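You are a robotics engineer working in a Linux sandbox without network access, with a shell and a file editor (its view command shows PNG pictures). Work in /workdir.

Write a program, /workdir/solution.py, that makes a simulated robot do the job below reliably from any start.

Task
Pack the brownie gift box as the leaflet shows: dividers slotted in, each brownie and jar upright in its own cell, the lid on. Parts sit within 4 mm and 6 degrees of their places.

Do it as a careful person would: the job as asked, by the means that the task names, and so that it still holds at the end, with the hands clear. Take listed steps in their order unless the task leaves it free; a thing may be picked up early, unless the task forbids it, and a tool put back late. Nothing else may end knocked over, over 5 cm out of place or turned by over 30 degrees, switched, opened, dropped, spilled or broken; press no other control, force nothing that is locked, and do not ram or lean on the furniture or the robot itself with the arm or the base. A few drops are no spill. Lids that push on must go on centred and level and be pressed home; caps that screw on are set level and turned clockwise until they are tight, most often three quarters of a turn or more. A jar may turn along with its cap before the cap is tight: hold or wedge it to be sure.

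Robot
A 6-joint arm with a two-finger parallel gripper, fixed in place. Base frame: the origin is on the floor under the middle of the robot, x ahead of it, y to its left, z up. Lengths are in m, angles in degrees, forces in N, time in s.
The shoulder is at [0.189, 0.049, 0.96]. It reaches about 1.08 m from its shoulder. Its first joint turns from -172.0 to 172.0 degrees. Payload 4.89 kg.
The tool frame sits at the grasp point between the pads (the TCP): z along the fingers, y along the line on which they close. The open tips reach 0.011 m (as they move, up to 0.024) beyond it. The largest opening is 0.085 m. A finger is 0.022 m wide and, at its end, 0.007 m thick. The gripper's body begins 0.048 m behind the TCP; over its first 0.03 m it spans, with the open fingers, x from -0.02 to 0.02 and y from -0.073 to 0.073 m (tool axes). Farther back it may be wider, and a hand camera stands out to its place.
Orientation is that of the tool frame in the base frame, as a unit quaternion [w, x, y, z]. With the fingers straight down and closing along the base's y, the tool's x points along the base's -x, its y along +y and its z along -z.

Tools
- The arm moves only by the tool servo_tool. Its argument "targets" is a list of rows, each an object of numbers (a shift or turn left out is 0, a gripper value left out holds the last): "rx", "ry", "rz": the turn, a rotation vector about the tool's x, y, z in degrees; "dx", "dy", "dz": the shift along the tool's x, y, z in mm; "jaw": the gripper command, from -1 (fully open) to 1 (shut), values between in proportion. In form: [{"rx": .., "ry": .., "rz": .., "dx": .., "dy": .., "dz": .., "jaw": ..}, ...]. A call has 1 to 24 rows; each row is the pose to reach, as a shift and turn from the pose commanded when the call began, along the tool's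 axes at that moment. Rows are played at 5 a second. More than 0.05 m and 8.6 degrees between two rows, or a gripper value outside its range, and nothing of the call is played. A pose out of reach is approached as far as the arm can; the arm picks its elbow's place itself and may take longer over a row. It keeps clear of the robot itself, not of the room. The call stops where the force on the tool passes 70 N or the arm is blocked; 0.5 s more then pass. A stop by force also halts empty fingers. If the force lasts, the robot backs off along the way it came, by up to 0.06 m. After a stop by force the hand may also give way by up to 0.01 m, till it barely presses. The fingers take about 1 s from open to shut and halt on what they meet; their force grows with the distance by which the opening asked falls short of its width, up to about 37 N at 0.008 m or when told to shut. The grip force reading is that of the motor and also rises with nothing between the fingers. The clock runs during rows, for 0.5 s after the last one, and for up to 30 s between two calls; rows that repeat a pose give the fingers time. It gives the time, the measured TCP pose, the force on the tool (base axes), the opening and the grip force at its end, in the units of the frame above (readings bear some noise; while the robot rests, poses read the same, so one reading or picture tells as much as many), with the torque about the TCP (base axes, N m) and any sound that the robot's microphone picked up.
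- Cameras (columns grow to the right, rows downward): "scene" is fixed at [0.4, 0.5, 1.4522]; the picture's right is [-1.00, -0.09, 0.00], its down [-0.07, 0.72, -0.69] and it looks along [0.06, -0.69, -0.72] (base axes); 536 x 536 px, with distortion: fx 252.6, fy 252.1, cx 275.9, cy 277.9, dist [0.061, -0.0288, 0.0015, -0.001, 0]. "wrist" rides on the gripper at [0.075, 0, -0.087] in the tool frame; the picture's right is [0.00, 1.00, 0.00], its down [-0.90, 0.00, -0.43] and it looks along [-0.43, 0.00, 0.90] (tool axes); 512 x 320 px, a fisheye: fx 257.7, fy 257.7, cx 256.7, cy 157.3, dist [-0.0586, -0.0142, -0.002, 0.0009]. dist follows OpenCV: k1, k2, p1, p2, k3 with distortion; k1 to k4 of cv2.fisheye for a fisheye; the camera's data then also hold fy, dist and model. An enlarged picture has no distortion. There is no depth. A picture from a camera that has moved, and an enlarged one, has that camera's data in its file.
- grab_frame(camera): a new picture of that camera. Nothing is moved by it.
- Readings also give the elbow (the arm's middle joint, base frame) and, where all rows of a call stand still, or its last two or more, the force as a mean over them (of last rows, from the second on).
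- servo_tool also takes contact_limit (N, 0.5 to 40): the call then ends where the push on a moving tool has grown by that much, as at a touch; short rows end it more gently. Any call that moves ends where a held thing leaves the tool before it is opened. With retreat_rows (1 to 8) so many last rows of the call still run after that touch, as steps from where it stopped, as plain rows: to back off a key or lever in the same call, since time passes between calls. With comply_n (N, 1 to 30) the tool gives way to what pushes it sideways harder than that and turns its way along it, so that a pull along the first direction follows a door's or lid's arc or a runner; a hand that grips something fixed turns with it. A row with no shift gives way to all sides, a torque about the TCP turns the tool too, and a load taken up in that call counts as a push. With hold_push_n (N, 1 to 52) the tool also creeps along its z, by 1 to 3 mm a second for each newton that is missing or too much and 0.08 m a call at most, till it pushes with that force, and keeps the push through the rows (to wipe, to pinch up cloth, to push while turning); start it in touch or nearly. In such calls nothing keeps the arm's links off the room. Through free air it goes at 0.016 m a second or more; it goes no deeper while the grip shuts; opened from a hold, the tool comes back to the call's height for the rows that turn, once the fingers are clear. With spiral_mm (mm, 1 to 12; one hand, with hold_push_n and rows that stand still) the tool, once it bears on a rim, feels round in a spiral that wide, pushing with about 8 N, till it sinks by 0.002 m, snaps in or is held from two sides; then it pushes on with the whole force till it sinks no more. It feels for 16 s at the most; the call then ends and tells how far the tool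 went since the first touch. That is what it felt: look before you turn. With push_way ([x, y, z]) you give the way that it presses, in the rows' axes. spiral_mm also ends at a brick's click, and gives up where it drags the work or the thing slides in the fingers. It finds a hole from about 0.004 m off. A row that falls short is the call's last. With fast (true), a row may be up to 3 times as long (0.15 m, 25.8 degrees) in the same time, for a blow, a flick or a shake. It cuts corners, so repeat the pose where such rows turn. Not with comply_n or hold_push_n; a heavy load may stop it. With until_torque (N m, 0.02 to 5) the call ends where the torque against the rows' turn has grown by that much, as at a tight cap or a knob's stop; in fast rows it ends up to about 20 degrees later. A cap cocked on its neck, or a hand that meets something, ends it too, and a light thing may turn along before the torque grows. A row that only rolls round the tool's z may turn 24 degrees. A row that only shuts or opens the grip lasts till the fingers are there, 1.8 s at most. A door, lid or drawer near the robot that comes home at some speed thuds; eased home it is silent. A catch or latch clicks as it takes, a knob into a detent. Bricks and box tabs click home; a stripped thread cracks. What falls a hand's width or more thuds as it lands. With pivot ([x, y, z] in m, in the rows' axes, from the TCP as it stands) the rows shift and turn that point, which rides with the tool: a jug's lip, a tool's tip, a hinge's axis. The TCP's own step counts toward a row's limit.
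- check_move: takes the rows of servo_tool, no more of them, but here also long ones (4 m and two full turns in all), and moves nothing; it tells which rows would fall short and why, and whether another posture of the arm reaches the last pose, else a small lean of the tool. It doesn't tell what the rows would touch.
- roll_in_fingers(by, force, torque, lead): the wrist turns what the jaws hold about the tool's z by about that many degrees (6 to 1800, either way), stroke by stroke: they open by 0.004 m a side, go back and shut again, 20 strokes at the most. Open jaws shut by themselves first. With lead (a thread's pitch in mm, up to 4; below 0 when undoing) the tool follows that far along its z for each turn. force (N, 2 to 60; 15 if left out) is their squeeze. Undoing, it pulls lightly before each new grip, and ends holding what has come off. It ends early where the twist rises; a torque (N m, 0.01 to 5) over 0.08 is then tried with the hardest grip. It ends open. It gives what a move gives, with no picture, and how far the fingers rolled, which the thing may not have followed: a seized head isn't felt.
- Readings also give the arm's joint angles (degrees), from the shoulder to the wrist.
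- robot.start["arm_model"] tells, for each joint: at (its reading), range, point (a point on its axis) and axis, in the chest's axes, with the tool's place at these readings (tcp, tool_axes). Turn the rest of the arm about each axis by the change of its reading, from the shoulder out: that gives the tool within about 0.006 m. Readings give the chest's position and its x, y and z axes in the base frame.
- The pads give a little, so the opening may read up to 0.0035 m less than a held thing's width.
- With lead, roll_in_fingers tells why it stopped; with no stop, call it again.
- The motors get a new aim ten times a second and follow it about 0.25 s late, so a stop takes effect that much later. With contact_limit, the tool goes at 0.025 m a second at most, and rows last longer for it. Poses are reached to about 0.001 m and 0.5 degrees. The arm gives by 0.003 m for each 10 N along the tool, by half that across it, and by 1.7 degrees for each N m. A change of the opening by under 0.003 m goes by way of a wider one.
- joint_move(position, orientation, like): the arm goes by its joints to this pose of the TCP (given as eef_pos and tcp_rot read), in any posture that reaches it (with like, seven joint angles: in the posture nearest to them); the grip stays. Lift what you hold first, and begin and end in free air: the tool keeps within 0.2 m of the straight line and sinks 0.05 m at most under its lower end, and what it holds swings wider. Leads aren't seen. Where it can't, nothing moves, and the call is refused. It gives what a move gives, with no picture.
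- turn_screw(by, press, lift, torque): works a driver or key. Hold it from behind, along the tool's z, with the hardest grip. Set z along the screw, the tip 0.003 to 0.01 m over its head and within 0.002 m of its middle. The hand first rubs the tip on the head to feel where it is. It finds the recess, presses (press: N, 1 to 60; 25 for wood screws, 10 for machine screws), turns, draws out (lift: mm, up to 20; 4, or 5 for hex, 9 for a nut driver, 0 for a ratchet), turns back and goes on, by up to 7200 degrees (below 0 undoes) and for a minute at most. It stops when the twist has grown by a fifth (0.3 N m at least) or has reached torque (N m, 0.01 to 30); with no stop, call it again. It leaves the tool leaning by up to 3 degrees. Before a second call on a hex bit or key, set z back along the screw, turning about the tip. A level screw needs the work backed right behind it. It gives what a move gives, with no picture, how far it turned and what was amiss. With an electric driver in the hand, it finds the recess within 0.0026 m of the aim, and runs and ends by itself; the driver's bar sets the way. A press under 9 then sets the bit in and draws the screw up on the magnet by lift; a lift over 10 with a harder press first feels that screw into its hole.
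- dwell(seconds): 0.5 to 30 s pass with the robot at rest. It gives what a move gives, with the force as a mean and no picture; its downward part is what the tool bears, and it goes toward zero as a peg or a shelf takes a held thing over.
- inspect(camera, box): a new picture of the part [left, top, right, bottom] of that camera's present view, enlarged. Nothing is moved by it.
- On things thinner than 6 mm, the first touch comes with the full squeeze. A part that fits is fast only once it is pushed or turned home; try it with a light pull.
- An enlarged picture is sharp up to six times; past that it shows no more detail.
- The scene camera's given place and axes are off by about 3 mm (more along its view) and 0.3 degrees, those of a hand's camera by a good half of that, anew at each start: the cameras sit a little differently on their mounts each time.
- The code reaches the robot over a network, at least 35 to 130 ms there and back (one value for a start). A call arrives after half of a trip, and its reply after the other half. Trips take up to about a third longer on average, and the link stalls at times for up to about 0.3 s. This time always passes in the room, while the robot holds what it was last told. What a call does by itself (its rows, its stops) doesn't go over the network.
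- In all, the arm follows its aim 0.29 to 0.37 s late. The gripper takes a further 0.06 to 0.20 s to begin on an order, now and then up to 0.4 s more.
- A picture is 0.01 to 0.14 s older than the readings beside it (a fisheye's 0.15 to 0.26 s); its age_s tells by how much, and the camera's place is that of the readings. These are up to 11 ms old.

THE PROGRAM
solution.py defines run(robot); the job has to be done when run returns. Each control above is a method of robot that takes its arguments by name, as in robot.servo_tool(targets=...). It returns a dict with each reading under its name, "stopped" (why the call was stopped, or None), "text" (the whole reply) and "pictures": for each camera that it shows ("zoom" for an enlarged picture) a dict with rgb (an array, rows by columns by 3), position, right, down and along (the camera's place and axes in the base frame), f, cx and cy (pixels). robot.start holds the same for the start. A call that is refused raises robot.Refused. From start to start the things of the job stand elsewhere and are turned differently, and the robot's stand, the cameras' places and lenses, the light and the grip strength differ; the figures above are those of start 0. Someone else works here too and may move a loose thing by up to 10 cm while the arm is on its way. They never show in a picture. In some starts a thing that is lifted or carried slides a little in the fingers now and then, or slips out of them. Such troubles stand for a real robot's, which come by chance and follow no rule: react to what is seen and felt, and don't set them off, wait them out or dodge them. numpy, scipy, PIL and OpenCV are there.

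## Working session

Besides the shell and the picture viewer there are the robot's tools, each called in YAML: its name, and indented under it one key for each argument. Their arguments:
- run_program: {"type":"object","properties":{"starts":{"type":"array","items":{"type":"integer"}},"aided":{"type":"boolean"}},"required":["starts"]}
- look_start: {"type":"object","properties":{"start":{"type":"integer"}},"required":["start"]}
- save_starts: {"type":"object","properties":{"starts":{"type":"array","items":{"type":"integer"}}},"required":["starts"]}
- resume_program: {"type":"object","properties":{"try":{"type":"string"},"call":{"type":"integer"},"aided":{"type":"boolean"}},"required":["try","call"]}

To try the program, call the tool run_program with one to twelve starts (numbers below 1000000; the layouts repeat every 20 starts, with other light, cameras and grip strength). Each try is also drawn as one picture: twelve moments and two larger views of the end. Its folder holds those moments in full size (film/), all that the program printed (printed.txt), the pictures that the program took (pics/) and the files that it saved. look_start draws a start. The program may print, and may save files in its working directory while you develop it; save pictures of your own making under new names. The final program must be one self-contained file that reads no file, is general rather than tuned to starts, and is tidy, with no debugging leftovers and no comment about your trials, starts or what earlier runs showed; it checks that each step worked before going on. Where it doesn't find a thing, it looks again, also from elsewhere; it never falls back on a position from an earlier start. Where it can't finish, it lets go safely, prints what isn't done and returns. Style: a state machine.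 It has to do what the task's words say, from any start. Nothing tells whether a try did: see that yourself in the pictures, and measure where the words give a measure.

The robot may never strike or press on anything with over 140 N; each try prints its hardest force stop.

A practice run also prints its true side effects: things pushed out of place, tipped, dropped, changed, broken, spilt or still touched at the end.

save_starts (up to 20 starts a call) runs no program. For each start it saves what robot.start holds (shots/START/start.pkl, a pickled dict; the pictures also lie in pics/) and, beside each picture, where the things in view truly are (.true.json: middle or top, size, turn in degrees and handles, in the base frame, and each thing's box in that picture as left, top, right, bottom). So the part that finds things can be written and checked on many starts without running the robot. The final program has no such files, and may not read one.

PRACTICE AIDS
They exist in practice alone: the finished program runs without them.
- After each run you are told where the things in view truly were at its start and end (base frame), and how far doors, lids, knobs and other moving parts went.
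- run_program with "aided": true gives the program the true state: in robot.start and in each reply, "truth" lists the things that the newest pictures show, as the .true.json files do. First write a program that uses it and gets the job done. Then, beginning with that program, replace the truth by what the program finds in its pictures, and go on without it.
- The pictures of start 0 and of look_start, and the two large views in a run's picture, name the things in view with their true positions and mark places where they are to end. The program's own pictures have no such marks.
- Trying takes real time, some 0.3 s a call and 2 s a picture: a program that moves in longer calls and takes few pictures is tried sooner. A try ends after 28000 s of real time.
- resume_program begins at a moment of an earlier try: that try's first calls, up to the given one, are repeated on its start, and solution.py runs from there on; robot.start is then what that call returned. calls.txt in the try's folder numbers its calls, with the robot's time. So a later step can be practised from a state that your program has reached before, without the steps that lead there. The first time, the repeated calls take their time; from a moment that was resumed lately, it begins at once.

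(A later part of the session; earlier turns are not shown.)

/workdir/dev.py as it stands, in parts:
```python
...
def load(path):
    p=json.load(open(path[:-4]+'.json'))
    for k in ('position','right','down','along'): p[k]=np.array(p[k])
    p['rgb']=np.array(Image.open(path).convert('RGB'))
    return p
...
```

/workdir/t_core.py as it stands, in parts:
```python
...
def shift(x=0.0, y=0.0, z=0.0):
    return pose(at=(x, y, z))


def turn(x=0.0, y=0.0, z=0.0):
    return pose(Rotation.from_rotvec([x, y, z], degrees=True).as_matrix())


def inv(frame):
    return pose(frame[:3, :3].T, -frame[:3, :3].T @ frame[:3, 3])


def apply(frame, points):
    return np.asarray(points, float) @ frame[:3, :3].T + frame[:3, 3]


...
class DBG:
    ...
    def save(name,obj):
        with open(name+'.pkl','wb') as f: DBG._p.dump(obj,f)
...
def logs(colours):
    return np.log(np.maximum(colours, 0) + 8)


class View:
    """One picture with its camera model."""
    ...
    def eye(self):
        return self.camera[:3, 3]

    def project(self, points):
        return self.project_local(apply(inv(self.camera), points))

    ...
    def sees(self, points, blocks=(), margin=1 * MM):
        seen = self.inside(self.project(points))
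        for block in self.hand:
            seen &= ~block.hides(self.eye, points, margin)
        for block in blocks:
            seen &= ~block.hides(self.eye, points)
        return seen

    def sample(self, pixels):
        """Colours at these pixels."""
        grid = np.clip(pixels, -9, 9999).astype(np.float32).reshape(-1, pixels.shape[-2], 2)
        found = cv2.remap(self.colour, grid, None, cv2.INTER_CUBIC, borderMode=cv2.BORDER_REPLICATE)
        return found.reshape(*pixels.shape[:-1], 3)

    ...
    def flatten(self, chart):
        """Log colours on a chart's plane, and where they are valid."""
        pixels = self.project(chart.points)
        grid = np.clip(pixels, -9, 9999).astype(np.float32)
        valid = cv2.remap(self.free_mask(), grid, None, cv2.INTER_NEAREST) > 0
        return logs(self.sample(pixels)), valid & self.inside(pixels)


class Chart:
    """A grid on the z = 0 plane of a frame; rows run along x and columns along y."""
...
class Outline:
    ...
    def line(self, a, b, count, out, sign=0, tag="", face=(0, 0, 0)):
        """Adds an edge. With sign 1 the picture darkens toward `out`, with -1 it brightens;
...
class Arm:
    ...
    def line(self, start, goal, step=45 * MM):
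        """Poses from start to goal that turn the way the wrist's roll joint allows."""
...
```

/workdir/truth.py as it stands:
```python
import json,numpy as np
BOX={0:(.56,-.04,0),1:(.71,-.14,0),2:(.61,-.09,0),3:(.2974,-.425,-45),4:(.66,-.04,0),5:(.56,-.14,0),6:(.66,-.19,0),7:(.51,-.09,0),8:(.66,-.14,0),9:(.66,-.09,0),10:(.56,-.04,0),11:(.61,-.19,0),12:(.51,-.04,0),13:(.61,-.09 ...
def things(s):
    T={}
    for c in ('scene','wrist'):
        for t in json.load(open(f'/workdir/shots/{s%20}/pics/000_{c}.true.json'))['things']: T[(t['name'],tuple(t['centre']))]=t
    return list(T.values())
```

View /workdir/start0/pics/000_scene.png

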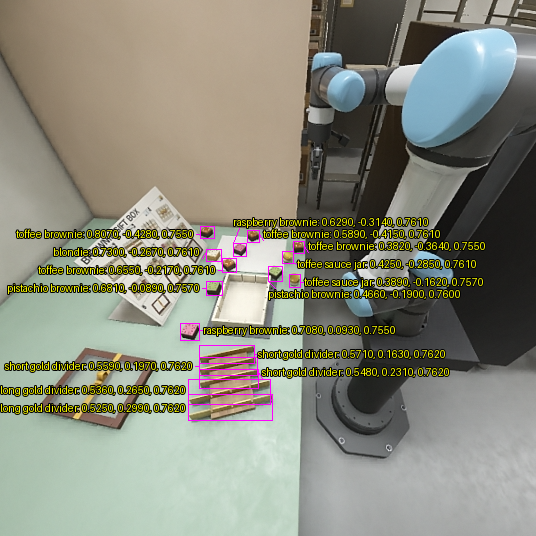

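```bash
cd /workdir; ls runs/006_start19 runs/006_start19/pics; cat runs/006_start19/printed.txt; head -50 runs/006_start19/log.txt; python3 -c "
import json
d=json.load(open('shots/0/pics/000_scene.true.json'))
print(d.keys())
for t in d['things']: print(t)
"
```

```text
runs/006_start19:
box.pkl
calls.txt
film
film.png
pics
printed.txt
solution.py
views.pkl

runs/006_start19/pics:
000_scene.json
000_scene.png
000_wrist.json
000_wrist.png
003_zoom.json
003_zoom.png
005_zoom.json
005_zoom.png
009_zoom.json
009_zoom.png
012_zoom.json
012_zoom.png
014_zoom.json
014_zoom.png
017_zoom.json
017_zoom.png
018_wrist.json
018_wrist.png
020_zoom.json
020_zoom.png
021_wrist.json
021_wrist.png
024_zoom.json
024_zoom.png
026_zoom.json
026_zoom.png
029_zoom.json
029_zoom.png
031_zoom.json
031_zoom.png
034_zoom.json
034_zoom.png
036_zoom.json
036_zoom.png
039_zoom.json
039_zoom.png
043_zoom.json
043_zoom.png
    t7.6 n14 [ 638.7 -136.5  937.3] err[ 0.5 -0.5  0.2] F[-0.2, 0.3, 0.0] T[-0.03, 0.03, 0.02] w85.3 g0.1  DJ19.0  {'mean force': [0.0, 0.27, -0.16]}
    view 1 box
first 0.6128064393997192 0.5702479338842975 [ 0.60822049 -0.14096507  0.78483753] 0.08739526182615959
    t11.9 n17 [ 607.3 -132.3  906.9] err[-0.9 -0.1 -1. ] F[0.6, -0.2, -0.2] T[0.01, 0.01, 0.06] w85.3 g0.0    {'mean force': [-0.19, 0.18, -0.04]}
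    view 2 box
    t17.5 n24 [ 608.2 -149.   907.4] err[-0.   0.  -0.4] F[-0.6, -0.8, -0.2] T[0.02, 0.02, -0.01] w85.3 g0.1    
    t19.0 n4 [ 608.1 -149.1  908.5] err[-0.2  0.6  0.7] F[-0.4, 0.1, 0.0] T[-0.03, 0.01, -0.02] w85.3 g0.1    {'mean force': [-0.06, 0.1, 0.05]}
    view 3 box
    t23.2 n17 [ 590.4 -141.4  920.6] err[ 0.8 -0.5 -0.8] F[0.1, 0.0, 0.7] T[-0.01, -0.04, -0.04] w85.3 g0.1  DJ10.0  {'mean force': [0.02, 0.24, -0.14]}
    view 4 box
    t26.1 n10 [ 677.3 -141.1  880.9] err[ 0.1 -0.3 -0.9] F[0.6, 1.2, -0.2] T[0.02, -0.02, 0.0] w85.3 g0.1  DJ21.2  {'mean force': [0.07, -0.14, 0.06]}
    view 5 box
CAL 0.8983957219251337 0.92 [ 609.64 -140.09  785.67] [-0.14  -0.038  0.466] [ 0.63 -1.47 -0.8 ] [ 0.065  0.025 -0.383] [-0.54  0.3   0.21]
    t29.1 n10 [ 577.4 -359.8  972.1] err[ 0.7  0.1 -0.5] F[-0.3, -0.1, -0.5] T[-0.01, 0.0, 0.03] w85.3 g0.1  DJ23.8  {'mean force': [-0.32, 0.12, 0.06]}
    view 6 survey
    view 7 survey
    t31.4 n9 [ 790.  -357.9  974.2] err[-6.7  0.2  1.4] F[0.1, -0.7, -0.9] T[-0.02, 0.02, -0.01] w85.3 g0.1  DJ19.2  {'out of reach, approached as far as the arm can': 'row 7 (row 7: joint 3 at its end (1 is at the shoulder); short by 0.007 m and 0.0 degrees)'}
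    view 8 survey
    view 9 survey
    t34.3 n10 [ 791.7 -106.7  971.2] err[-2.9  1.4 -1. ] F[0.2, -0.1, 0.0] T[0.0, -0.01, -0.03] w85.3 g0.1  DJ10.6  {'mean force': [0.13, 0.16, -0.2]}
    view 10 survey
    t36.9 n9 [ 571.5 -108.7  972.5] err[-3.1  1.2  0.4] F[0.0, 0.9, 0.3] T[-0.01, -0.02, 0.01] w85.3 g0.0  DJ14.4  {'mean force': [-0.04, -0.04, 0.29]}
    view 11 survey
    t39.7 n10 [631.8 139.8 969.9] err[-0.8 -0.7 -1.6] F[0.2, -0.3, 0.6] T[0.01, -0.01, 0.01] w85.3 g0.2    {'mean force': [0.04, 0.5, 0.13]}
    view 12 survey
    t42.0 n10 [844.8 177.8 973.1] err[-27.4  -4.7   1.6] F[-0.1, 0.5, -0.3] T[0.0, 0.0, 0.02] w85.3 g0.0  DJ3.2  {'out of reach, approached as far as the arm can': 'row 7 (row 7: joint 3 at its end (1 is at the shoulder); short by 0.015 m and 0.0 degrees)'}
    view 13 survey
    t45.6 n14 [ 799.8 -219.1 1049.3] err[-14.7  -1.3  -0.7] F[0.2, -0.6, -0.7] T[-0.01, 0.0, 0.0] w85.3 g0.0  DJ24.8  {'mean force': [0.06, -0.68, -0.01]}
    view 14 leaflet
    t48.6 n11 [ 553.4 -142.6  885.7] err[-6.2 -2.3 -2. ] F[-1.1, 0.5, -0.5] T[-0.02, -0.01, 0.02] w50.2 g0.1    {'mean force': [-0.03, 0.04, -0.03]}
hand [[-0.9999500014499583, -0.0059838264690324, 0.0080117676587379, 0.5533645914570455], [-0.006015825541059312, 0.9999740007539786, -0.003975884699343721, -0.14256164099684773], [-0.007987768354717716, -0.004023883307384088, -0.9999600011599667, 0.8856600016504395], [0.0, 0.0, 0.0, 1.0]]
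    t52.7 n16 [ 556.8 -139.9  886. ] err[-2.8  0.4 -1.7] F[1.3, -0.1, -0.2] T[-0.01, 0.01, 0.02] w50.2 g0.1    {'mean force': [-0.12, -0.17, -0.1]}
hand [[0.008471261826907672, -0.9999549879817912, 0.004273140928627944, 0.5567645914570456], [-0.9999389837086502, -0.00850126983904691, -0.0070538833868642944, -0.13986164099684772], [0.0070898930014313835, -0.004213124904349462, -0.9999659909195755, 0.8859600016504395], [0.0, 0.0, 0.0, 1.0]]
    t58.3 n24 [ 557.2 -141.2  886.4] err[-2.4 -0.9 -1.2] F[0.3, -0.4, 1.2] T[0.02, -0.02, -0.01] w50.2 g0.1    
    t59.8 n4 [ 557.2 -141.2  886.5] err[-2.4 -0.9 -1.2] F[0.0, 0.4, 0.2] T[0.01, -0.02, 0.01] w50.2 g0.0    {'mean force': [0.22, 0.47, -0.32]}
hand [[-0.011290754944206248, 0.9999199804752357, 0.005705392115676224, 0.5571645914570456], [0.9998999755940448, 0.011338766659064671, -0.008454062791321082, -0.14116164099684772], [-0.008518078411132314, 0.005609368685959373, -0.999947987308903, 0.8864600016504395], [0.0, 0.0, 0.0, 1.0]]
dict_keys(['time_s', 'things'])
{'name': 'long gold divider', 'centre': [0.525, 0.299, 0.762], 'size': [0.206, 0.003, 0.035], 'yaw': 18.0, 'tilt': 0, 'foot_top_z': [0.745, 0.78], 'box': [188, 394, 272, 420]}
{'name': 'long gold divider', 'centre': [0.536, 0.265, 0.762], 'size': [0.206, 0.003, 0.035], 'yaw': 18.0, 'tilt': 0, 'foot_top_z': [0.745, 0.78], 'box': [188, 379, 270, 404]}
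{'name': 'short gold divider', 'centre': [0.548, 0.231, 0.762], 'size': [0.156, 0.003, 0.035], 'yaw': 18.0, 'tilt': 0, 'foot_top_z': [0.745, 0.78], 'box': [199, 369, 258, 388]}
{'name': 'short gold divider', 'centre': [0.559, 0.197, 0.762], 'size': [0.156, 0.003, 0.035], 'yaw': 18.0, 'tilt': 0, 'foot_top_z': [0.745, 0.78], 'box': [199, 357, 257, 375]}
{'name': 'short gold divider', 'centre': [0.571, 0.163, 0.762], 'size': [0.156, 0.003, 0.035], 'yaw': 18.0, 'tilt': 0, 'foot_top_z': [0.745, 0.78], 'box': [199, 345, 254, 363]}
{'name': 'toffee sauce jar', 'centre': [0.389, -0.162, 0.757], 'size': [0.039, 0.039, 0.034], 'yaw': -148.0, 'tilt': 0, 'foot_top_z': [0.74, 0.774], 'box': [289, 274, 300, 287]}
{'name': 'toffee sauce jar', 'centre': [0.425, -0.285, 0.761], 'size': [0.039, 0.039, 0.034], 'yaw': -151.0, 'tilt': 15, 'foot_top_z': [0.738, 0.784], 'box': [282, 251, 293, 263]}
{'name': 'toffee brownie', 'centre': [0.655, -0.217, 0.761], 'size': [0.041, 0.041, 0.03], 'yaw': -133.0, 'tilt': 0, 'foot_top_z': [0.746, 0.776], 'box': [222, 258, 236, 272]}
{'name': 'toffee brownie', 'centre': [0.807, -0.428, 0.755], 'size': [0.041, 0.041, 0.03], 'yaw': 157.0, 'tilt': 0, 'foot_top_z': [0.74, 0.77], 'box': [200, 226, 214, 238]}
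{'name': 'toffee brownie', 'centre': [0.382, -0.364, 0.755], 'size': [0.041, 0.041, 0.03], 'yaw': 13.0, 'tilt': 0, 'foot_top_z': [0.74, 0.77], 'box': [293, 241, 304, 253]}
{'name': 'toffee brownie', 'centre': [0.589, -0.415, 0.761], 'size': [0.041, 0.041, 0.03], 'yaw': 42.0, 'tilt': 0, 'foot_top_z': [0.746, 0.776], 'box': [247, 230, 259, 242]}
{'name': 'pistachio brownie', 'centre': [0.466, -0.19, 0.76], 'size': [0.041, 0.041, 0.03], 'yaw': -30.0, 'tilt': 3, 'foot_top_z': [0.744, 0.777], 'box': [268, 266, 282, 281]}
{'name': 'pistachio brownie', 'centre': [0.681, -0.089, 0.757], 'size': [0.041, 0.041, 0.03], 'yaw': -4.0, 'tilt': 7, 'foot_top_z': [0.74, 0.775], 'box': [206, 281, 222, 295]}
{'name': 'raspberry brownie', 'centre': [0.629, -0.314, 0.761], 'size': [0.041, 0.041, 0.03], 'yaw': -23.0, 'tilt': 0, 'foot_top_z': [0.746, 0.776], 'box': [233, 243, 246, 256]}
{'name': 'raspberry brownie', 'centre': [0.708, 0.093, 0.755], 'size': [0.041, 0.041, 0.03], 'yaw': -98.0, 'tilt': 0, 'foot_top_z': [0.74, 0.77], 'box': [180, 323, 199, 340]}
{'name': 'blondie', 'centre': [0.73, -0.267, 0.761], 'size': [0.041, 0.041, 0.03], 'yaw': -101.0, 'tilt': 0, 'foot_top_z': [0.746, 0.776], 'box': [206, 249, 221, 261]}head: cannot open 'runs/006_start19/log.txt' for reading: No such file or directory
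```

```bash
cd /workdir; python3 mont.py v/a.png 3 1 runs/006_start19/pics/{003,017,020,024,026,029}_zoom.png; python3 mont.py v/b.png 3 1 runs/006_start19/pics/{031,034,036,039,043}_zoom.png runs/006_start19/pics/018_wrist.png; cat mont.py
```

```text
import sys
from PIL import Image
def mont(files,out,cols=3,scale=1.0):
    ims=[Image.open(f).convert('RGB') for f in files]
    w=max(i.width for i in ims);h=max(i.height for i in ims)
    rows=(len(ims)+cols-1)//cols
    W=Image.new('RGB',(w*cols,h*rows))
    for k,i in enumerate(ims): W.paste(i,(w*(k%cols),h*(k//cols)))
    if scale!=1: W=W.resize((int(W.width*scale),int(W.height*scale)),Image.LANCZOS)
    W.save(out)
if __name__=='__main__':
    mont(sys.argv[4:],sys.argv[1],int(sys.argv[2]),float(sys.argv[3]))
```

View /workdir/v/a.png

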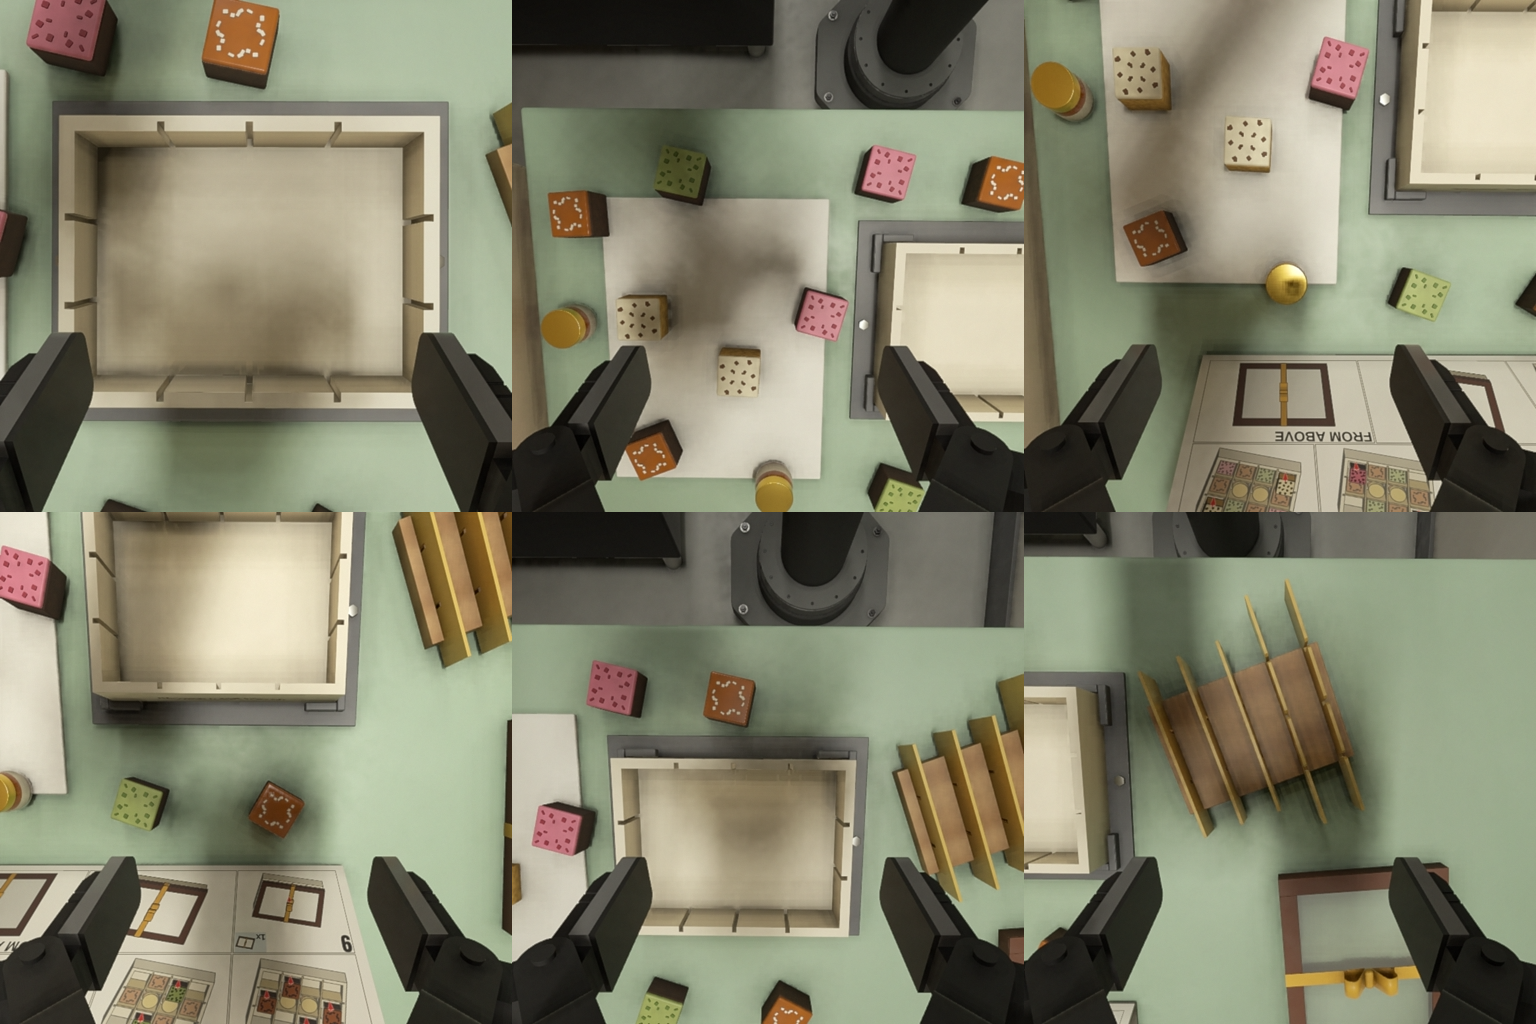

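View /workdir/v/b.png

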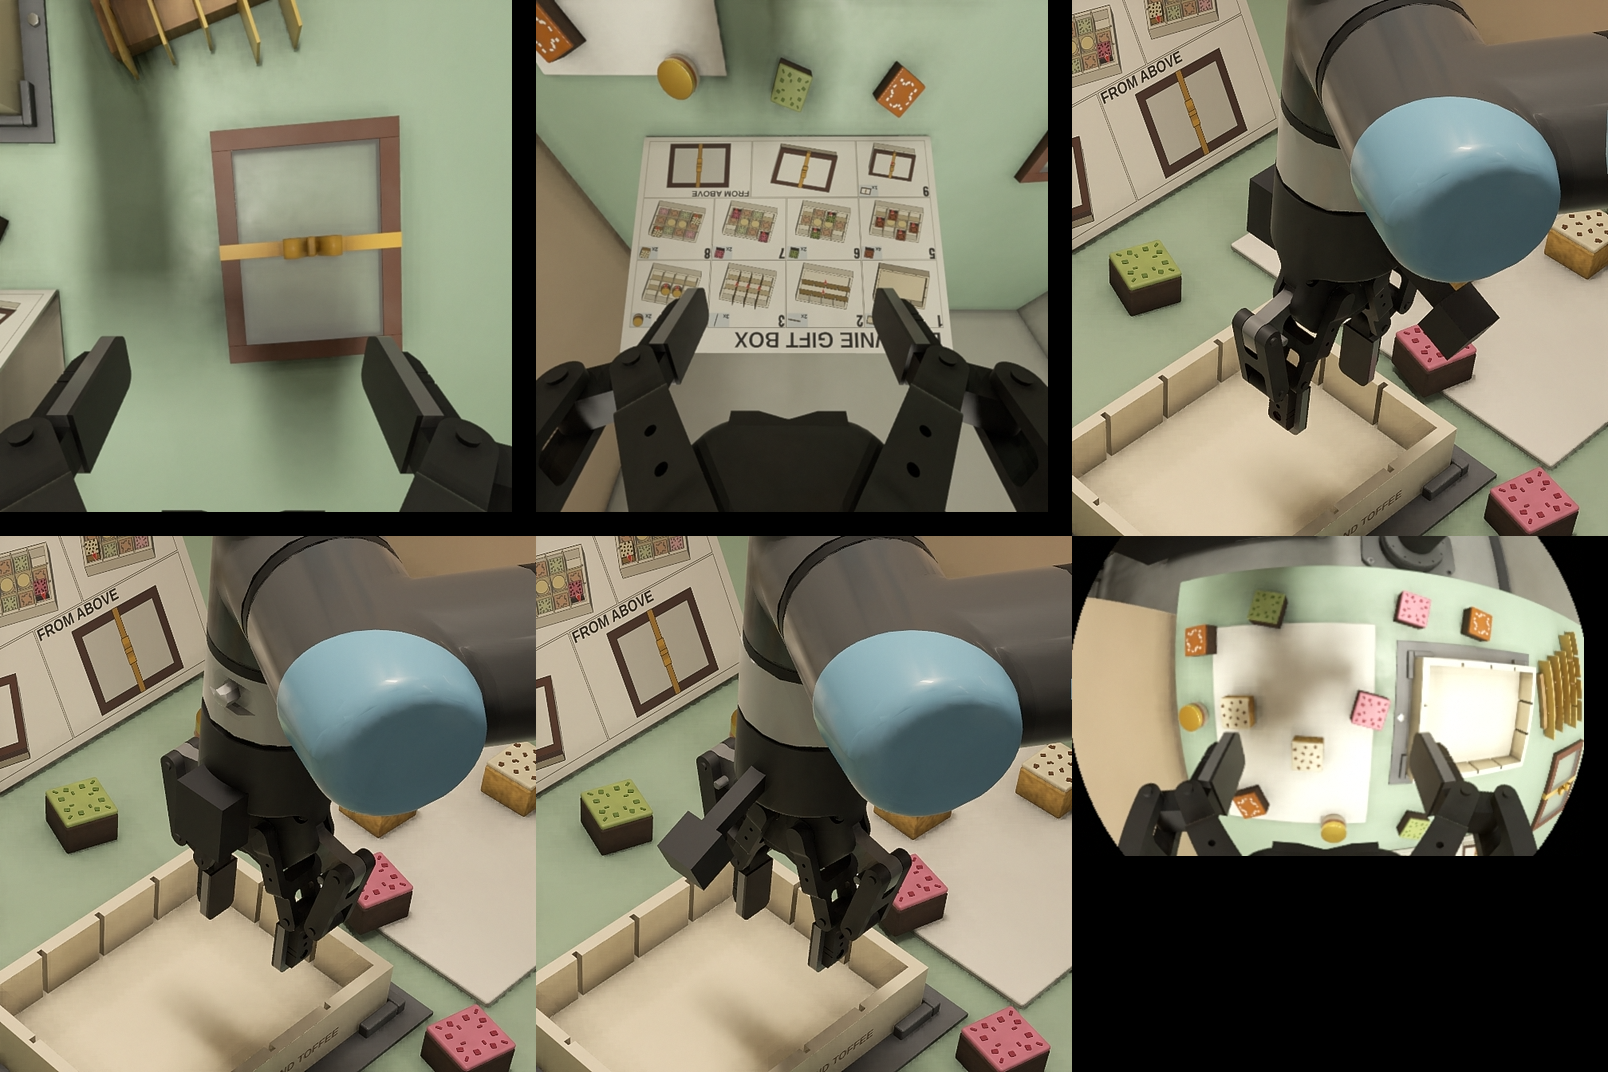

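```bash
cd /workdir; python3 - <<'E'
from PIL import Image
W=Image.new('RGB',(5*330,4*300))
for s in range(20):
    im=Image.open(f'shots/{s}/pics/000_scene.png').convert('RGB').crop((0,130,330,430))
    W.paste(im,(330*(s%5),300*(s//5)))
W.save('v/a.png')
E
```

```text
(no output)
```

View /workdir/v/a.png

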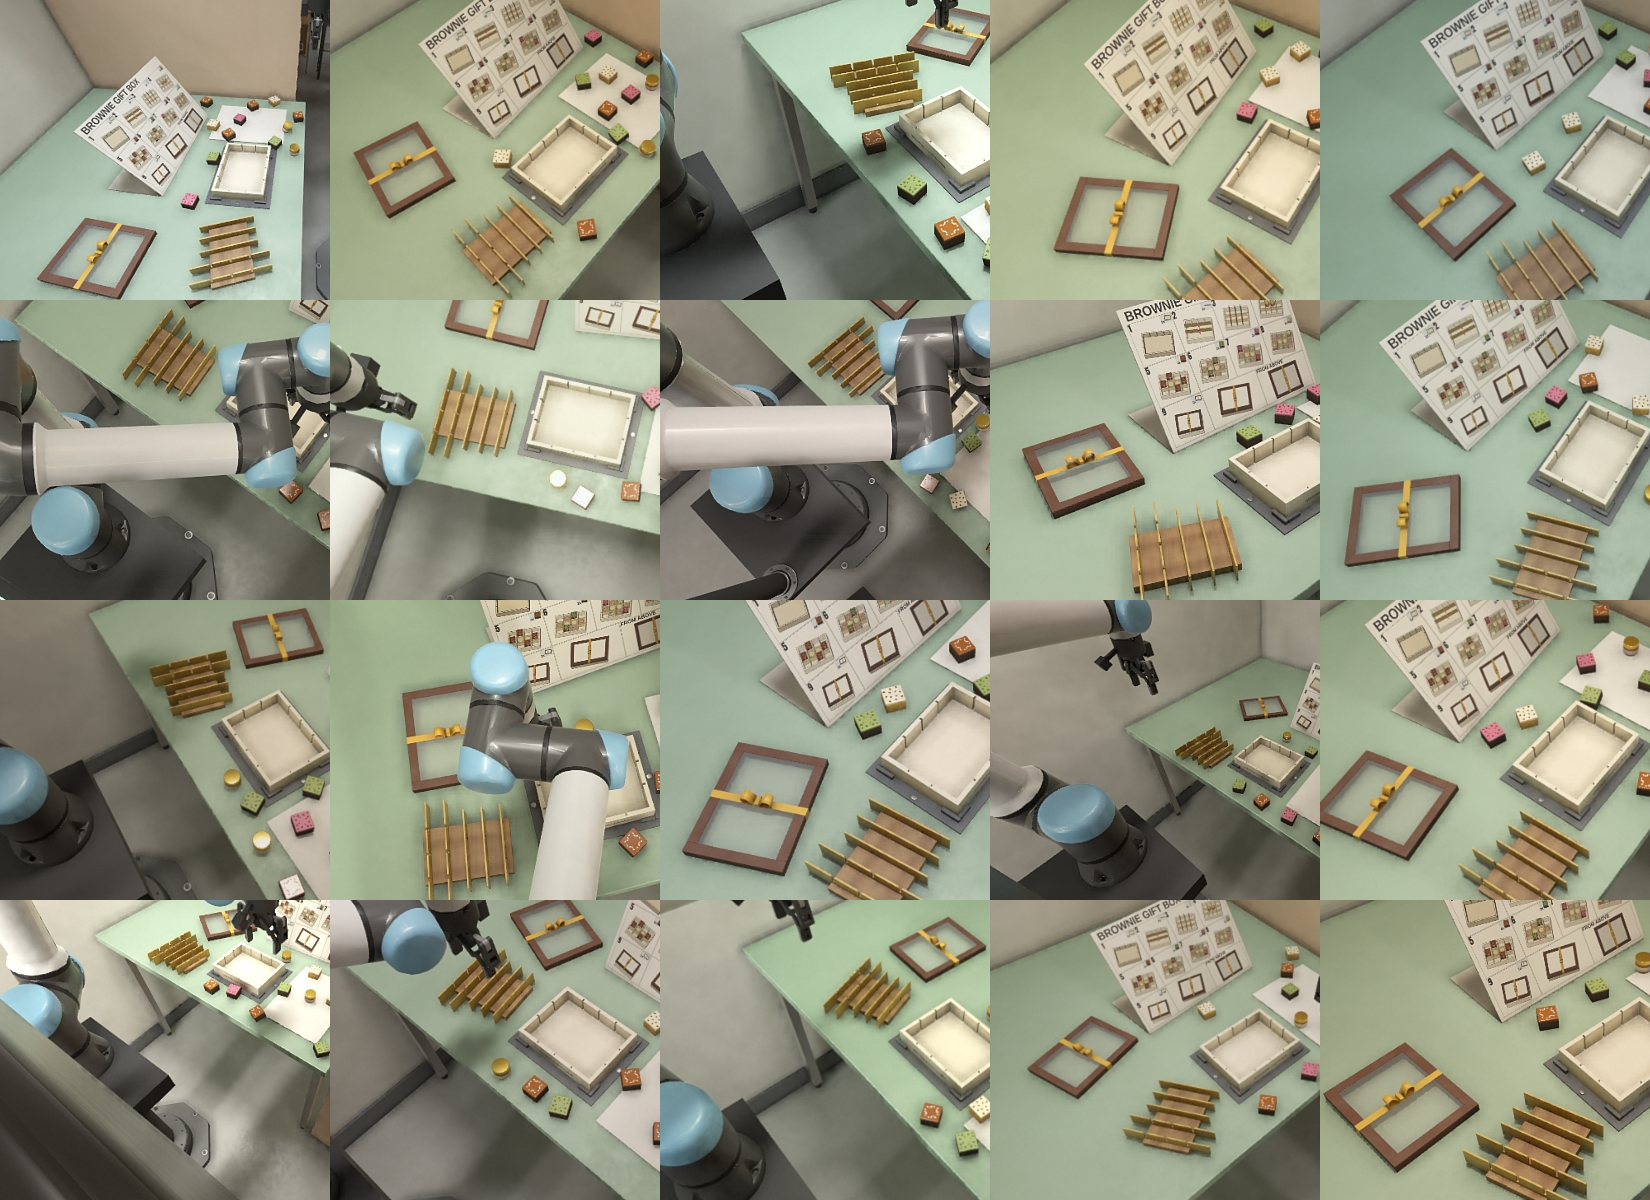

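```bash
cd /workdir; python3 - <<'E'
from t_core import *
import dev,pickle
box,corr=pickle.load(open('runs/006_start19/box.pkl','rb'))
def ray(v,u):
    return v.camera[:3,:3]@np.array([*(np.array(u)-v.centre)/v.focal,1])
v=View(dev.load('runs/006_start19/pics/036_zoom.png'),corr)
def onz(v,u,z):
    r=ray(v,u); return v.eye+r*(z-v.eye[2])/r[2]
a,b=onz(v,(110,138),.742),onz(v,(394,138),.742)
w=np.linalg.norm(a-b);print(a,b,w)
ra,rb=ray(v,(86,352)),ray(v,(417,352))
s=w/np.linalg.norm(ra-rb); c,d=v.eye+s*ra,v.eye+s*rb
print(c,d,np.linalg.norm(c-a),np.degrees(np.arctan2(c[2]-a[2],np.linalg.norm((c-a)[:2]))))
print(apply(inv(box),[a,b,c,d]))
v=View(dev.load('runs/006_start19/pics/017_zoom.png'),corr)
print(apply(inv(box),[onz(v,u,.74) for u in ((10,108),(512,108),(33,380),(92,198),(317,199),(309,478))]))
v=View(dev.load('runs/006_start19/pics/034_zoom.png'),corr)
print(apply(inv(box),[onz(v,u,.74) for u in ((58,290),(65,390))]))
E
python3 - <<'E'
import pickle,numpy as np
import sys; sys.path.insert(0,'/workdir')
from truth import BOX
for s in range(20):
    d=pickle.load(open(f'/workdir/shots/{s}/start.pkl','rb'))
    x,y,a=BOX[s]; a=np.radians(a); p=np.array(d['eef_pos'])-[x,y,.74]
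    print(s,np.round([p[0]*np.cos(a)+p[1]*np.sin(a),-p[0]*np.sin(a)+p[1]*np.cos(a),p[2]],2),np.round(d['tcp_rot'],2),d['joint angles'])
E
```

```text
[ 0.91047103 -0.36586212  0.742     ] [ 0.75939541 -0.53581439  0.742     ] 0.22739308698806324
[ 0.72887194 -0.17399138  0.75924035] [ 0.57670793 -0.34296629  0.76034202] 0.2647448547922339 3.733778637764176
[[ 0.29895585 -0.22810553 -0.04442181]
 [ 0.14650291 -0.3968231  -0.0447358 ]
 [ 0.11893472 -0.03480723 -0.02658927]
 [-0.03459789 -0.20254133 -0.02579847]]
[[-0.20938595 -0.45569349 -0.04664704]
 [-0.21237375  0.0239508  -0.04546846]
 [ 0.06435612 -0.45670933 -0.04682889]
 [-0.12607928 -0.38182786 -0.04652042]
 [-0.12681812 -0.1585415  -0.04597219]
 [ 0.1759335  -0.15700328 -0.04616679]]
[[ 0.71844459 -0.67526318 -0.0477936 ]
 [ 2.46415497 -1.72663182 -0.05151654]]
0 [-0.21 -0.34  0.34] [0. 0. 1. 0.] [-69.1, -3.6, 0.0, 103.1, 99.5, 90.0, -69.1]
1 [-0.23 -0.21  0.33] [0. 0. 1. 0.] [-53.6, 6.0, 0.0, 93.7, 99.7, 90.0, -53.6]
2 [-0.04  0.06  0.29] [0. 0. 1. 0.] [-18.5, 2.1, 0.0, 103.9, 106.0, 90.0, -18.5]
3 [-0.13 -0.33  0.26] [0. 0. 1. 0.] [-112.6, 11.3, 0.0, 99.2, 110.6, 90.0, -112.6]
4 [-0.25 -0.13  0.3 ] [ 0.  0.  1. -0.] [-45.6, -15.5, 0.0, 118.4, 102.9, 90.0, -45.6]
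5 [-0.07 -0.12  0.31] [0. 0. 1. 0.] [-46.2, 0.5, 0.0, 103.7, 104.1, 90.0, -46.2]
6 [-0.11  0.33  0.26] [0. 0. 1. 0.] [0.4, 2.7, 0.0, 108.0, 110.7, 90.0, 0.4]
7 [ 0.01 -0.13  0.32] [0. 0. 1. 0.] [-40.5, 1.0, 0.0, 101.8, 102.8, 90.0, -40.5]
8 [-0.17 -0.18  0.29] [0. 0. 1. 0.] [-51.5, 5.4, 0.0, 100.7, 106.1, 90.0, -51.5]
9 [-0.29 -0.29  0.27] [0. 0. 1. 0.] [-67.0, 0.4, 0.0, 109.1, 109.6, 90.0, -67.0]
10 [-0.1   0.34  0.31] [-0.  0.  1.  0.] [20.9, -0.2, 0.0, 104.1, 103.8, 89.9, 20.9]
11 [0.03 0.11 0.26] [0. 0. 1. 0.] [-20.9, 13.8, 0.0, 96.0, 109.8, 90.0, -20.9]
12 [-0.14 -0.31  0.3 ] [0. 0. 1. 0.] [-65.7, -4.4, 0.0, 110.0, 105.5, 90.0, -65.7]
13 [-0.22  0.31  0.34] [0. 0. 1. 0.] [14.7, -15.8, 0.0, 113.2, 97.5, 90.0, 14.7]
14 [-0.07 -0.22  0.29] [0. 0. 1. 0.] [-54.2, 9.3, 0.0, 96.5, 105.9, 90.0, -54.2]
15 [-0.1  -0.15  0.25] [ 0.  0.  1. -0.] [-39.7, 10.0, 0.0, 101.6, 111.7, 90.0, -39.7]
16 [-0.1   0.16  0.26] [0. 0. 1. 0.] [-13.4, 2.2, 0.0, 109.5, 111.7, 90.0, -13.4]
17 [-0.2   0.25  0.33] [0. 0. 1. 0.] [12.7, -14.1, 0.0, 113.1, 99.1, 90.0, 12.6]
18 [-0.19 -0.09  0.28] [0. 0. 1. 0.] [-36.0, -9.5, 0.0, 116.5, 107.1, 90.0, -36.0]
19 [-0.21 -0.33  0.27] [0. 0. 1. 0.] [-67.3, 12.3, 0.0, 96.8, 109.1, 90.0, -67.3]
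```

```bash
cd /workdir; python3 - <<'E'
from t_core import *
import dev,pickle
box,corr=pickle.load(open('runs/006_start19/box.pkl','rb'))
def ray(v,u):
    return v.camera[:3,:3]@np.array([*(np.array(u)-v.centre)/v.focal,1])
v=View(dev.load('runs/006_start19/pics/034_zoom.png'),corr)
def onz(v,u,z):
    r=ray(v,u); return v.eye+r*(z-v.eye[2])/r[2]
a,b=onz(v,(110,138),.742),onz(v,(394,138),.742)
w=np.linalg.norm(a-b);print(a,b,w)
ra,rb=ray(v,(86,352)),ray(v,(417,352))
s=w/np.linalg.norm(ra-rb); c,d=v.eye+s*ra,v.eye+s*rb
print(c,d,np.linalg.norm(c-a),np.degrees(np.arctan2(c[2]-a[2],np.linalg.norm((c-a)[:2]))))
print(apply(inv(box),[a,b,c,d]))
v=View(dev.load('runs/006_start19/pics/031_zoom.png'),corr)
print(apply(inv(box),[onz(v,u,.74) for u in ((58,290),(65,390))]))
E
```

```text
[ 0.86631973 -0.43844041  0.742     ] [ 0.85917849 -0.01503775  0.742     ] 0.4234628782119493
[ 1.01554234 -0.43285329  1.0052759 ] [ 1.01025505 -0.00944116  1.0013996 ] 0.3026760657854659 60.438573488720486
[[ 0.25421569 -0.30032216 -0.04456965]
 [ 0.25051852  0.1231233  -0.04352846]
 [ 0.40365128 -0.29659457  0.21861833]
 [ 0.40180553  0.12685479  0.215782  ]]
[[ 0.25039009  0.12031881 -0.04553527]
 [ 0.35892922  0.11997211 -0.04560723]]
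```

```bash
cd /workdir; python3 - <<'E'
import pickle,numpy as np
d=pickle.load(open('shots/0/start.pkl','rb'))
print(d['arm_model']['range'])
from PIL import Image
W=Image.new('RGB',(4*420,5*262))
for s in range(20):
    im=Image.open(f'shots/{s}/pics/000_wrist.png').convert('RGB').resize((420,262))
    W.paste(im,(420*(s%4),262*(s//4)))
W.save('v/a.png')
E
```

```text
[[-170.0, 170.0], [-95.0, 112.0], [0.0, 0.0], [2.0, 164.0], [-66.0, 273.0], [-170.0, 170.0], [-175.0, 175.0]]
```

View /workdir/v/a.png

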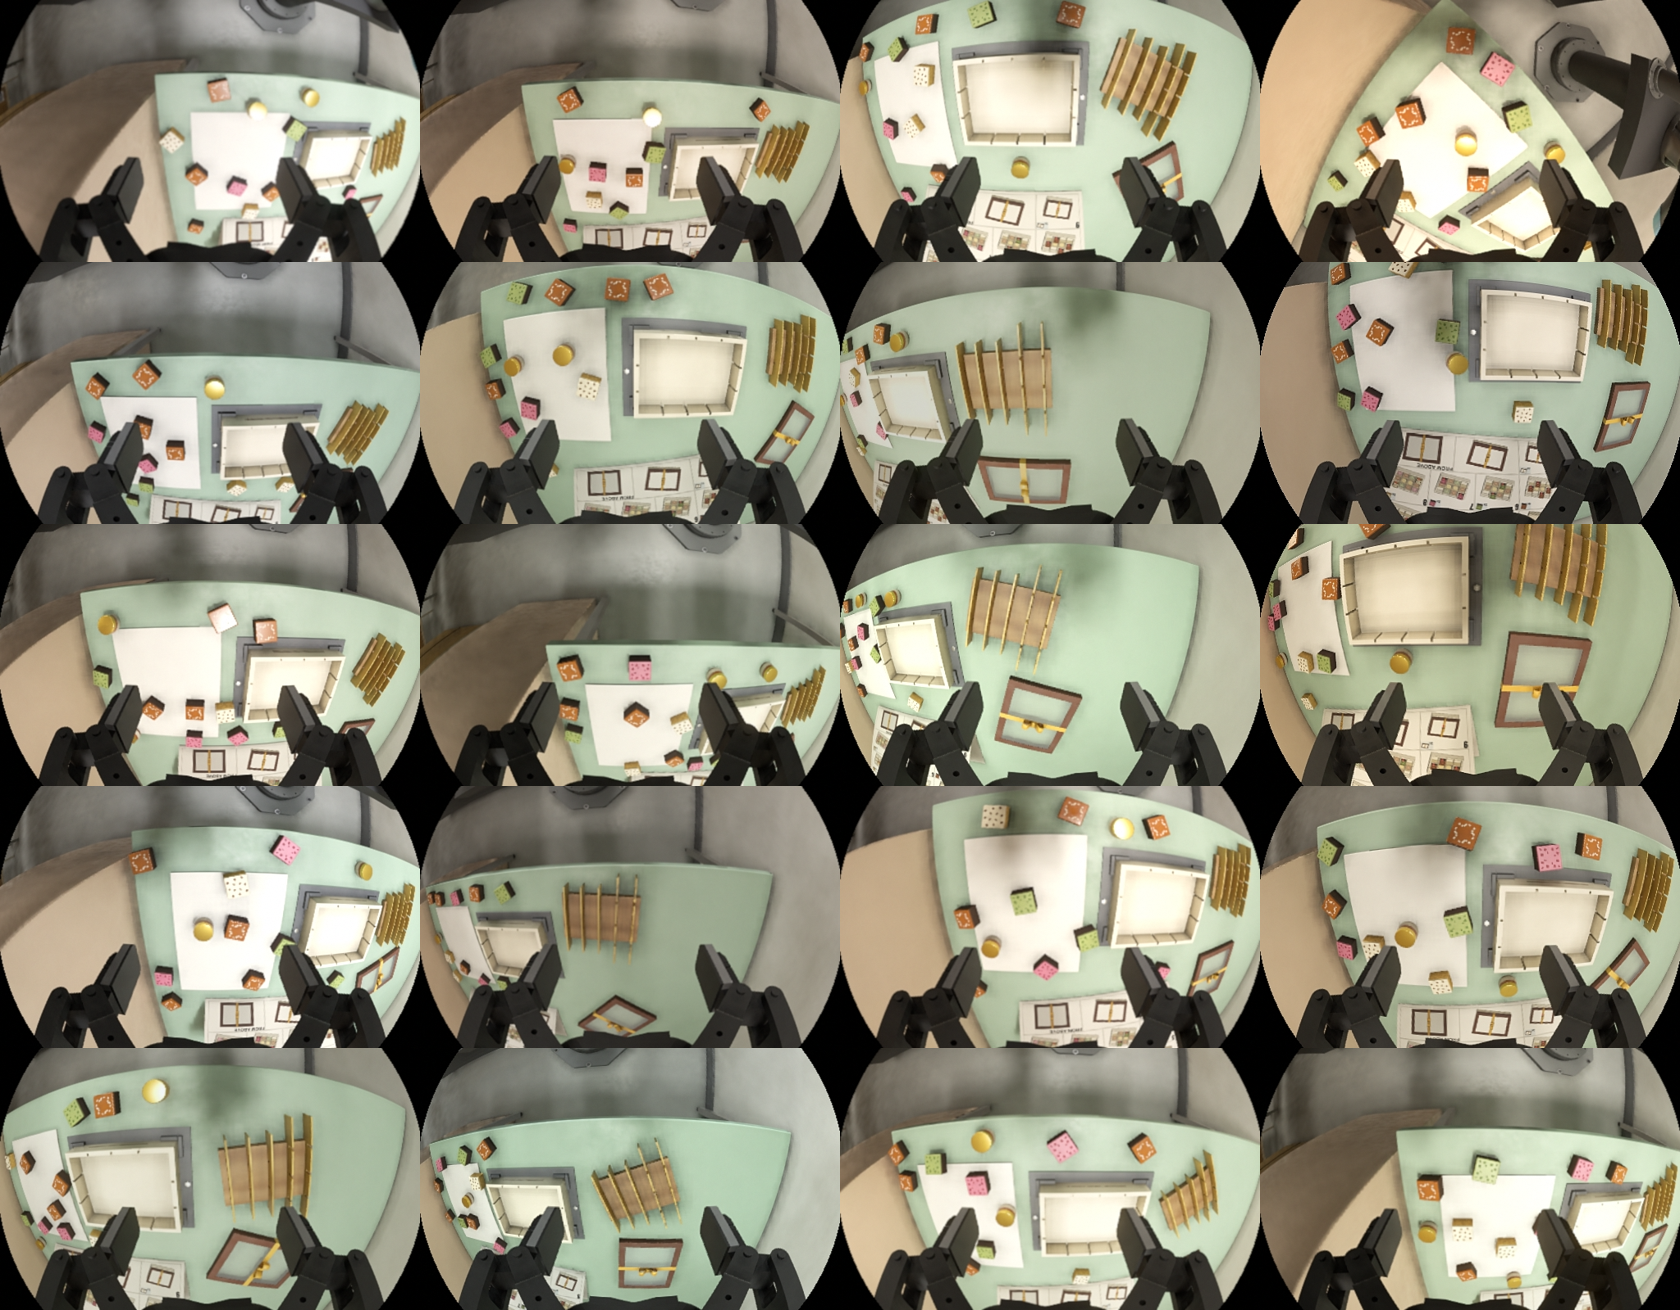

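save_starts:
  starts: [20,21,22,23,24,25,26,27,28,29,30,31,32,33,34,35,36,37,38,39]

```text
shots/20: start.pkl, pics/000_scene.true.json, pics/000_wrist.true.json
shots/21: start.pkl, pics/000_scene.true.json, pics/000_wrist.true.json
shots/22: start.pkl, pics/000_scene.true.json, pics/000_wrist.true.json
shots/23: start.pkl, pics/000_scene.true.json, pics/000_wrist.true.json
shots/24: start.pkl, pics/000_scene.true.json, pics/000_wrist.true.json
shots/25: start.pkl, pics/000_scene.true.json, pics/000_wrist.true.json
shots/26: start.pkl, pics/000_scene.true.json, pics/000_wrist.true.json
shots/27: start.pkl, pics/000_scene.true.json, pics/000_wrist.true.json
shots/28: start.pkl, pics/000_scene.true.json, pics/000_wrist.true.json
shots/29: start.pkl, pics/000_scene.true.json, pics/000_wrist.true.json
shots/30: start.pkl, pics/000_scene.true.json, pics/000_wrist.true.json
shots/31: start.pkl, pics/000_scene.true.json, pics/000_wrist.true.json
shots/32: start.pkl, pics/000_scene.true.json, pics/000_wrist.true.json
shots/33: start.pkl, pics/000_scene.true.json, pics/000_wrist.true.json
shots/34: start.pkl, pics/000_scene.true.json, pics/000_wrist.true.json
shots/35: start.pkl, pics/000_scene.true.json, pics/000_wrist.true.json
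shots/36: start.pkl, pics/000_scene.true.json, pics/000_wrist.true.json
shots/37: start.pkl, pics/000_scene.true.json, pics/000_wrist.true.json
shots/38: start.pkl, pics/000_scene.true.json, pics/000_wrist.true.json
shots/39: start.pkl, pics/000_scene.true.json, pics/000_wrist.true.json
```

```bash
cd /workdir; cat > t_col.py <<'E'
from t_core import *
import pickle,json,truth,glob
import matplotlib; matplotlib.use('Agg'); import matplotlib.pyplot as plt
S={}
for s in sorted(int(p.split('/')[1]) for p in glob.glob('shots/*')):
    d=pickle.load(open(f'shots/{s}/start.pkl','rb'))
    v=View(d['pictures']['wrist'],opening=.085)
    x,y,a=truth.BOX[s%20]; T=shift(x,y,.74)@turn(z=a)
    ch=Chart(T,(-.19,.2),(-.44,.45),.004); im,ok=v.flatten(ch)
    t=(im[...,[0,2]]-im[...,1:2])[ok]; g=-t.sum(1)
    m=(g>np.percentile(g,60))&(g<np.percentile(g,90))
    tab=np.median(t[m],0); lum=np.median(im[ok][m][:,1])
    S.setdefault('tableabs',[]).append([*tab,lum])
    def add(n,P):
        if not v.sees(P).all(): return
        c=logs(v.sample(v.project(P)[None])[0]); c=np.median(c,0)
        S.setdefault(n,[]).append([c[0]-c[1]-tab[0],c[2]-c[1]-tab[1],c[1]-lum])
    gx=np.linspace(-.013,.013,7); G=np.array([[p,q,0] for p in gx for q in gx])
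    add('board',apply(T@shift(0,-.27,.006),G*5)); add('boxfloor',apply(T@shift(0,0,.008),G*2)); add('wall',apply(T@shift(-.05,-.49,0),G))
    for p in ((-.17,-.2),(.0,.45),(-.17,.1),(.15,.13),(0,-.42)): add('table',apply(T@shift(*p),G))
    for t in json.load(open(f'shots/{s}/pics/000_wrist.true.json'))['things']:
        F=shift(*t['centre'])@turn(z=t['yaw'])
        if 'divider' in t['name']: add('div',apply(F,[[x,0,.015] for x in np.linspace(-.07,.07,20)]))
        elif 'lid' in t['name']: add('lid',apply(F,[[x,y,-.002] for x in(-.102,.102) for y in np.linspace(-.07,.07,20)]))
        else: add(t['name'],apply(F@shift(z=t['size'][2]/2),G))
fig,ax=plt.subplots(1,2,figsize=(16,8))
for n,L in S.items():
    L=np.array(L); print(n,len(L),np.round(np.median(L,0),2),np.round(L.std(0),2))
    if n!='tableabs': ax[0].scatter(L[:,0],L[:,1],s=12,label=n); ax[1].scatter(L[:,0],L[:,2],s=12)
ax[0].legend(); ax[0].grid(); ax[1].grid(); plt.tight_layout(); plt.savefig('v/a.png',dpi=90)
E
python3 t_col.py
```

```text
Traceback (most recent call last):
  File "/workdir/t_col.py", line 3, in <module>
    import matplotlib; matplotlib.use('Agg'); import matplotlib.pyplot as plt
    ^^^^^^^^^^^^^^^^^
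ModuleNotFoundError: No module named 'matplotlib'
```

```bash
cd /workdir; cat >> dev.py <<'E'
def scatter(groups,out,xr,yr,size=800):
    from PIL import ImageDraw
    im=Image.new('RGB',(size,size),'white'); d=ImageDraw.Draw(im)
    cols=['red','green','blue','orange','magenta','black','cyan','brown','gray','purple','olive','teal','gold']
    f=lambda x,y:((x-xr[0])/(xr[1]-xr[0])*size,size-(y-yr[0])/(yr[1]-yr[0])*size)
    for t in np.arange(-3,3,.2):
        d.line([f(t,yr[0]),f(t,yr[1])],fill='#ddd'); d.line([f(xr[0],t),f(xr[1],t)],fill='#ddd')
        d.text((f(t,0)[0],size-12),f'{t:.1f}',fill='black'); d.text((0,f(0,t)[1]),f'{t:.1f}',fill='black')
    for k,(n,L) in enumerate(groups.items()):
        for x,y in L: u,v=f(x,y); d.ellipse([u-2,v-2,u+2,v+2],fill=cols[k%13])
        d.text((40,10+12*k),n,fill=cols[k%13])
    im.save(out)
E
sed -i '/matplotlib/d;/^fig,ax/d;/ax\[0\]/d' t_col.py; cat >> t_col.py <<'E'
import dev; S.pop('tableabs')
dev.scatter({n:np.array(L)[:,:2] for n,L in S.items()},'v/a.png',(-.2,1.1),(-1.2,.5))
E
python3 t_col.py
```

```text
tableabs 40 [-0.07 -0.15  5.3 ] [0.05 0.08 0.11]
board 26 [0.1  0.08 0.13] [0.02 0.02 0.04]
boxfloor 26 [0.09 0.07 0.19] [0.03 0.03 0.04]
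wall 28 [ 0.21 -0.09 -0.34] [0.05 0.07 0.11]
table 147 [0.   0.01 0.03] [0.12 0.11 0.29]
div 151 [ 0.23 -0.3  -0.21] [0.07 0.14 0.19]
toffee sauce jar 55 [ 0.26 -0.63 -0.22] [0.1  0.26 0.24]
toffee brownie 114 [ 0.42 -0.27 -0.41] [0.1  0.14 0.2 ]
pistachio brownie 50 [ 0.03 -0.32 -0.08] [0.03 0.07 0.12]
raspberry brownie 45 [ 0.5   0.2  -0.36] [0.09 0.05 0.16]
blondie 12 [ 0.12 -0.    0.08] [0.03 0.04 0.11]
```

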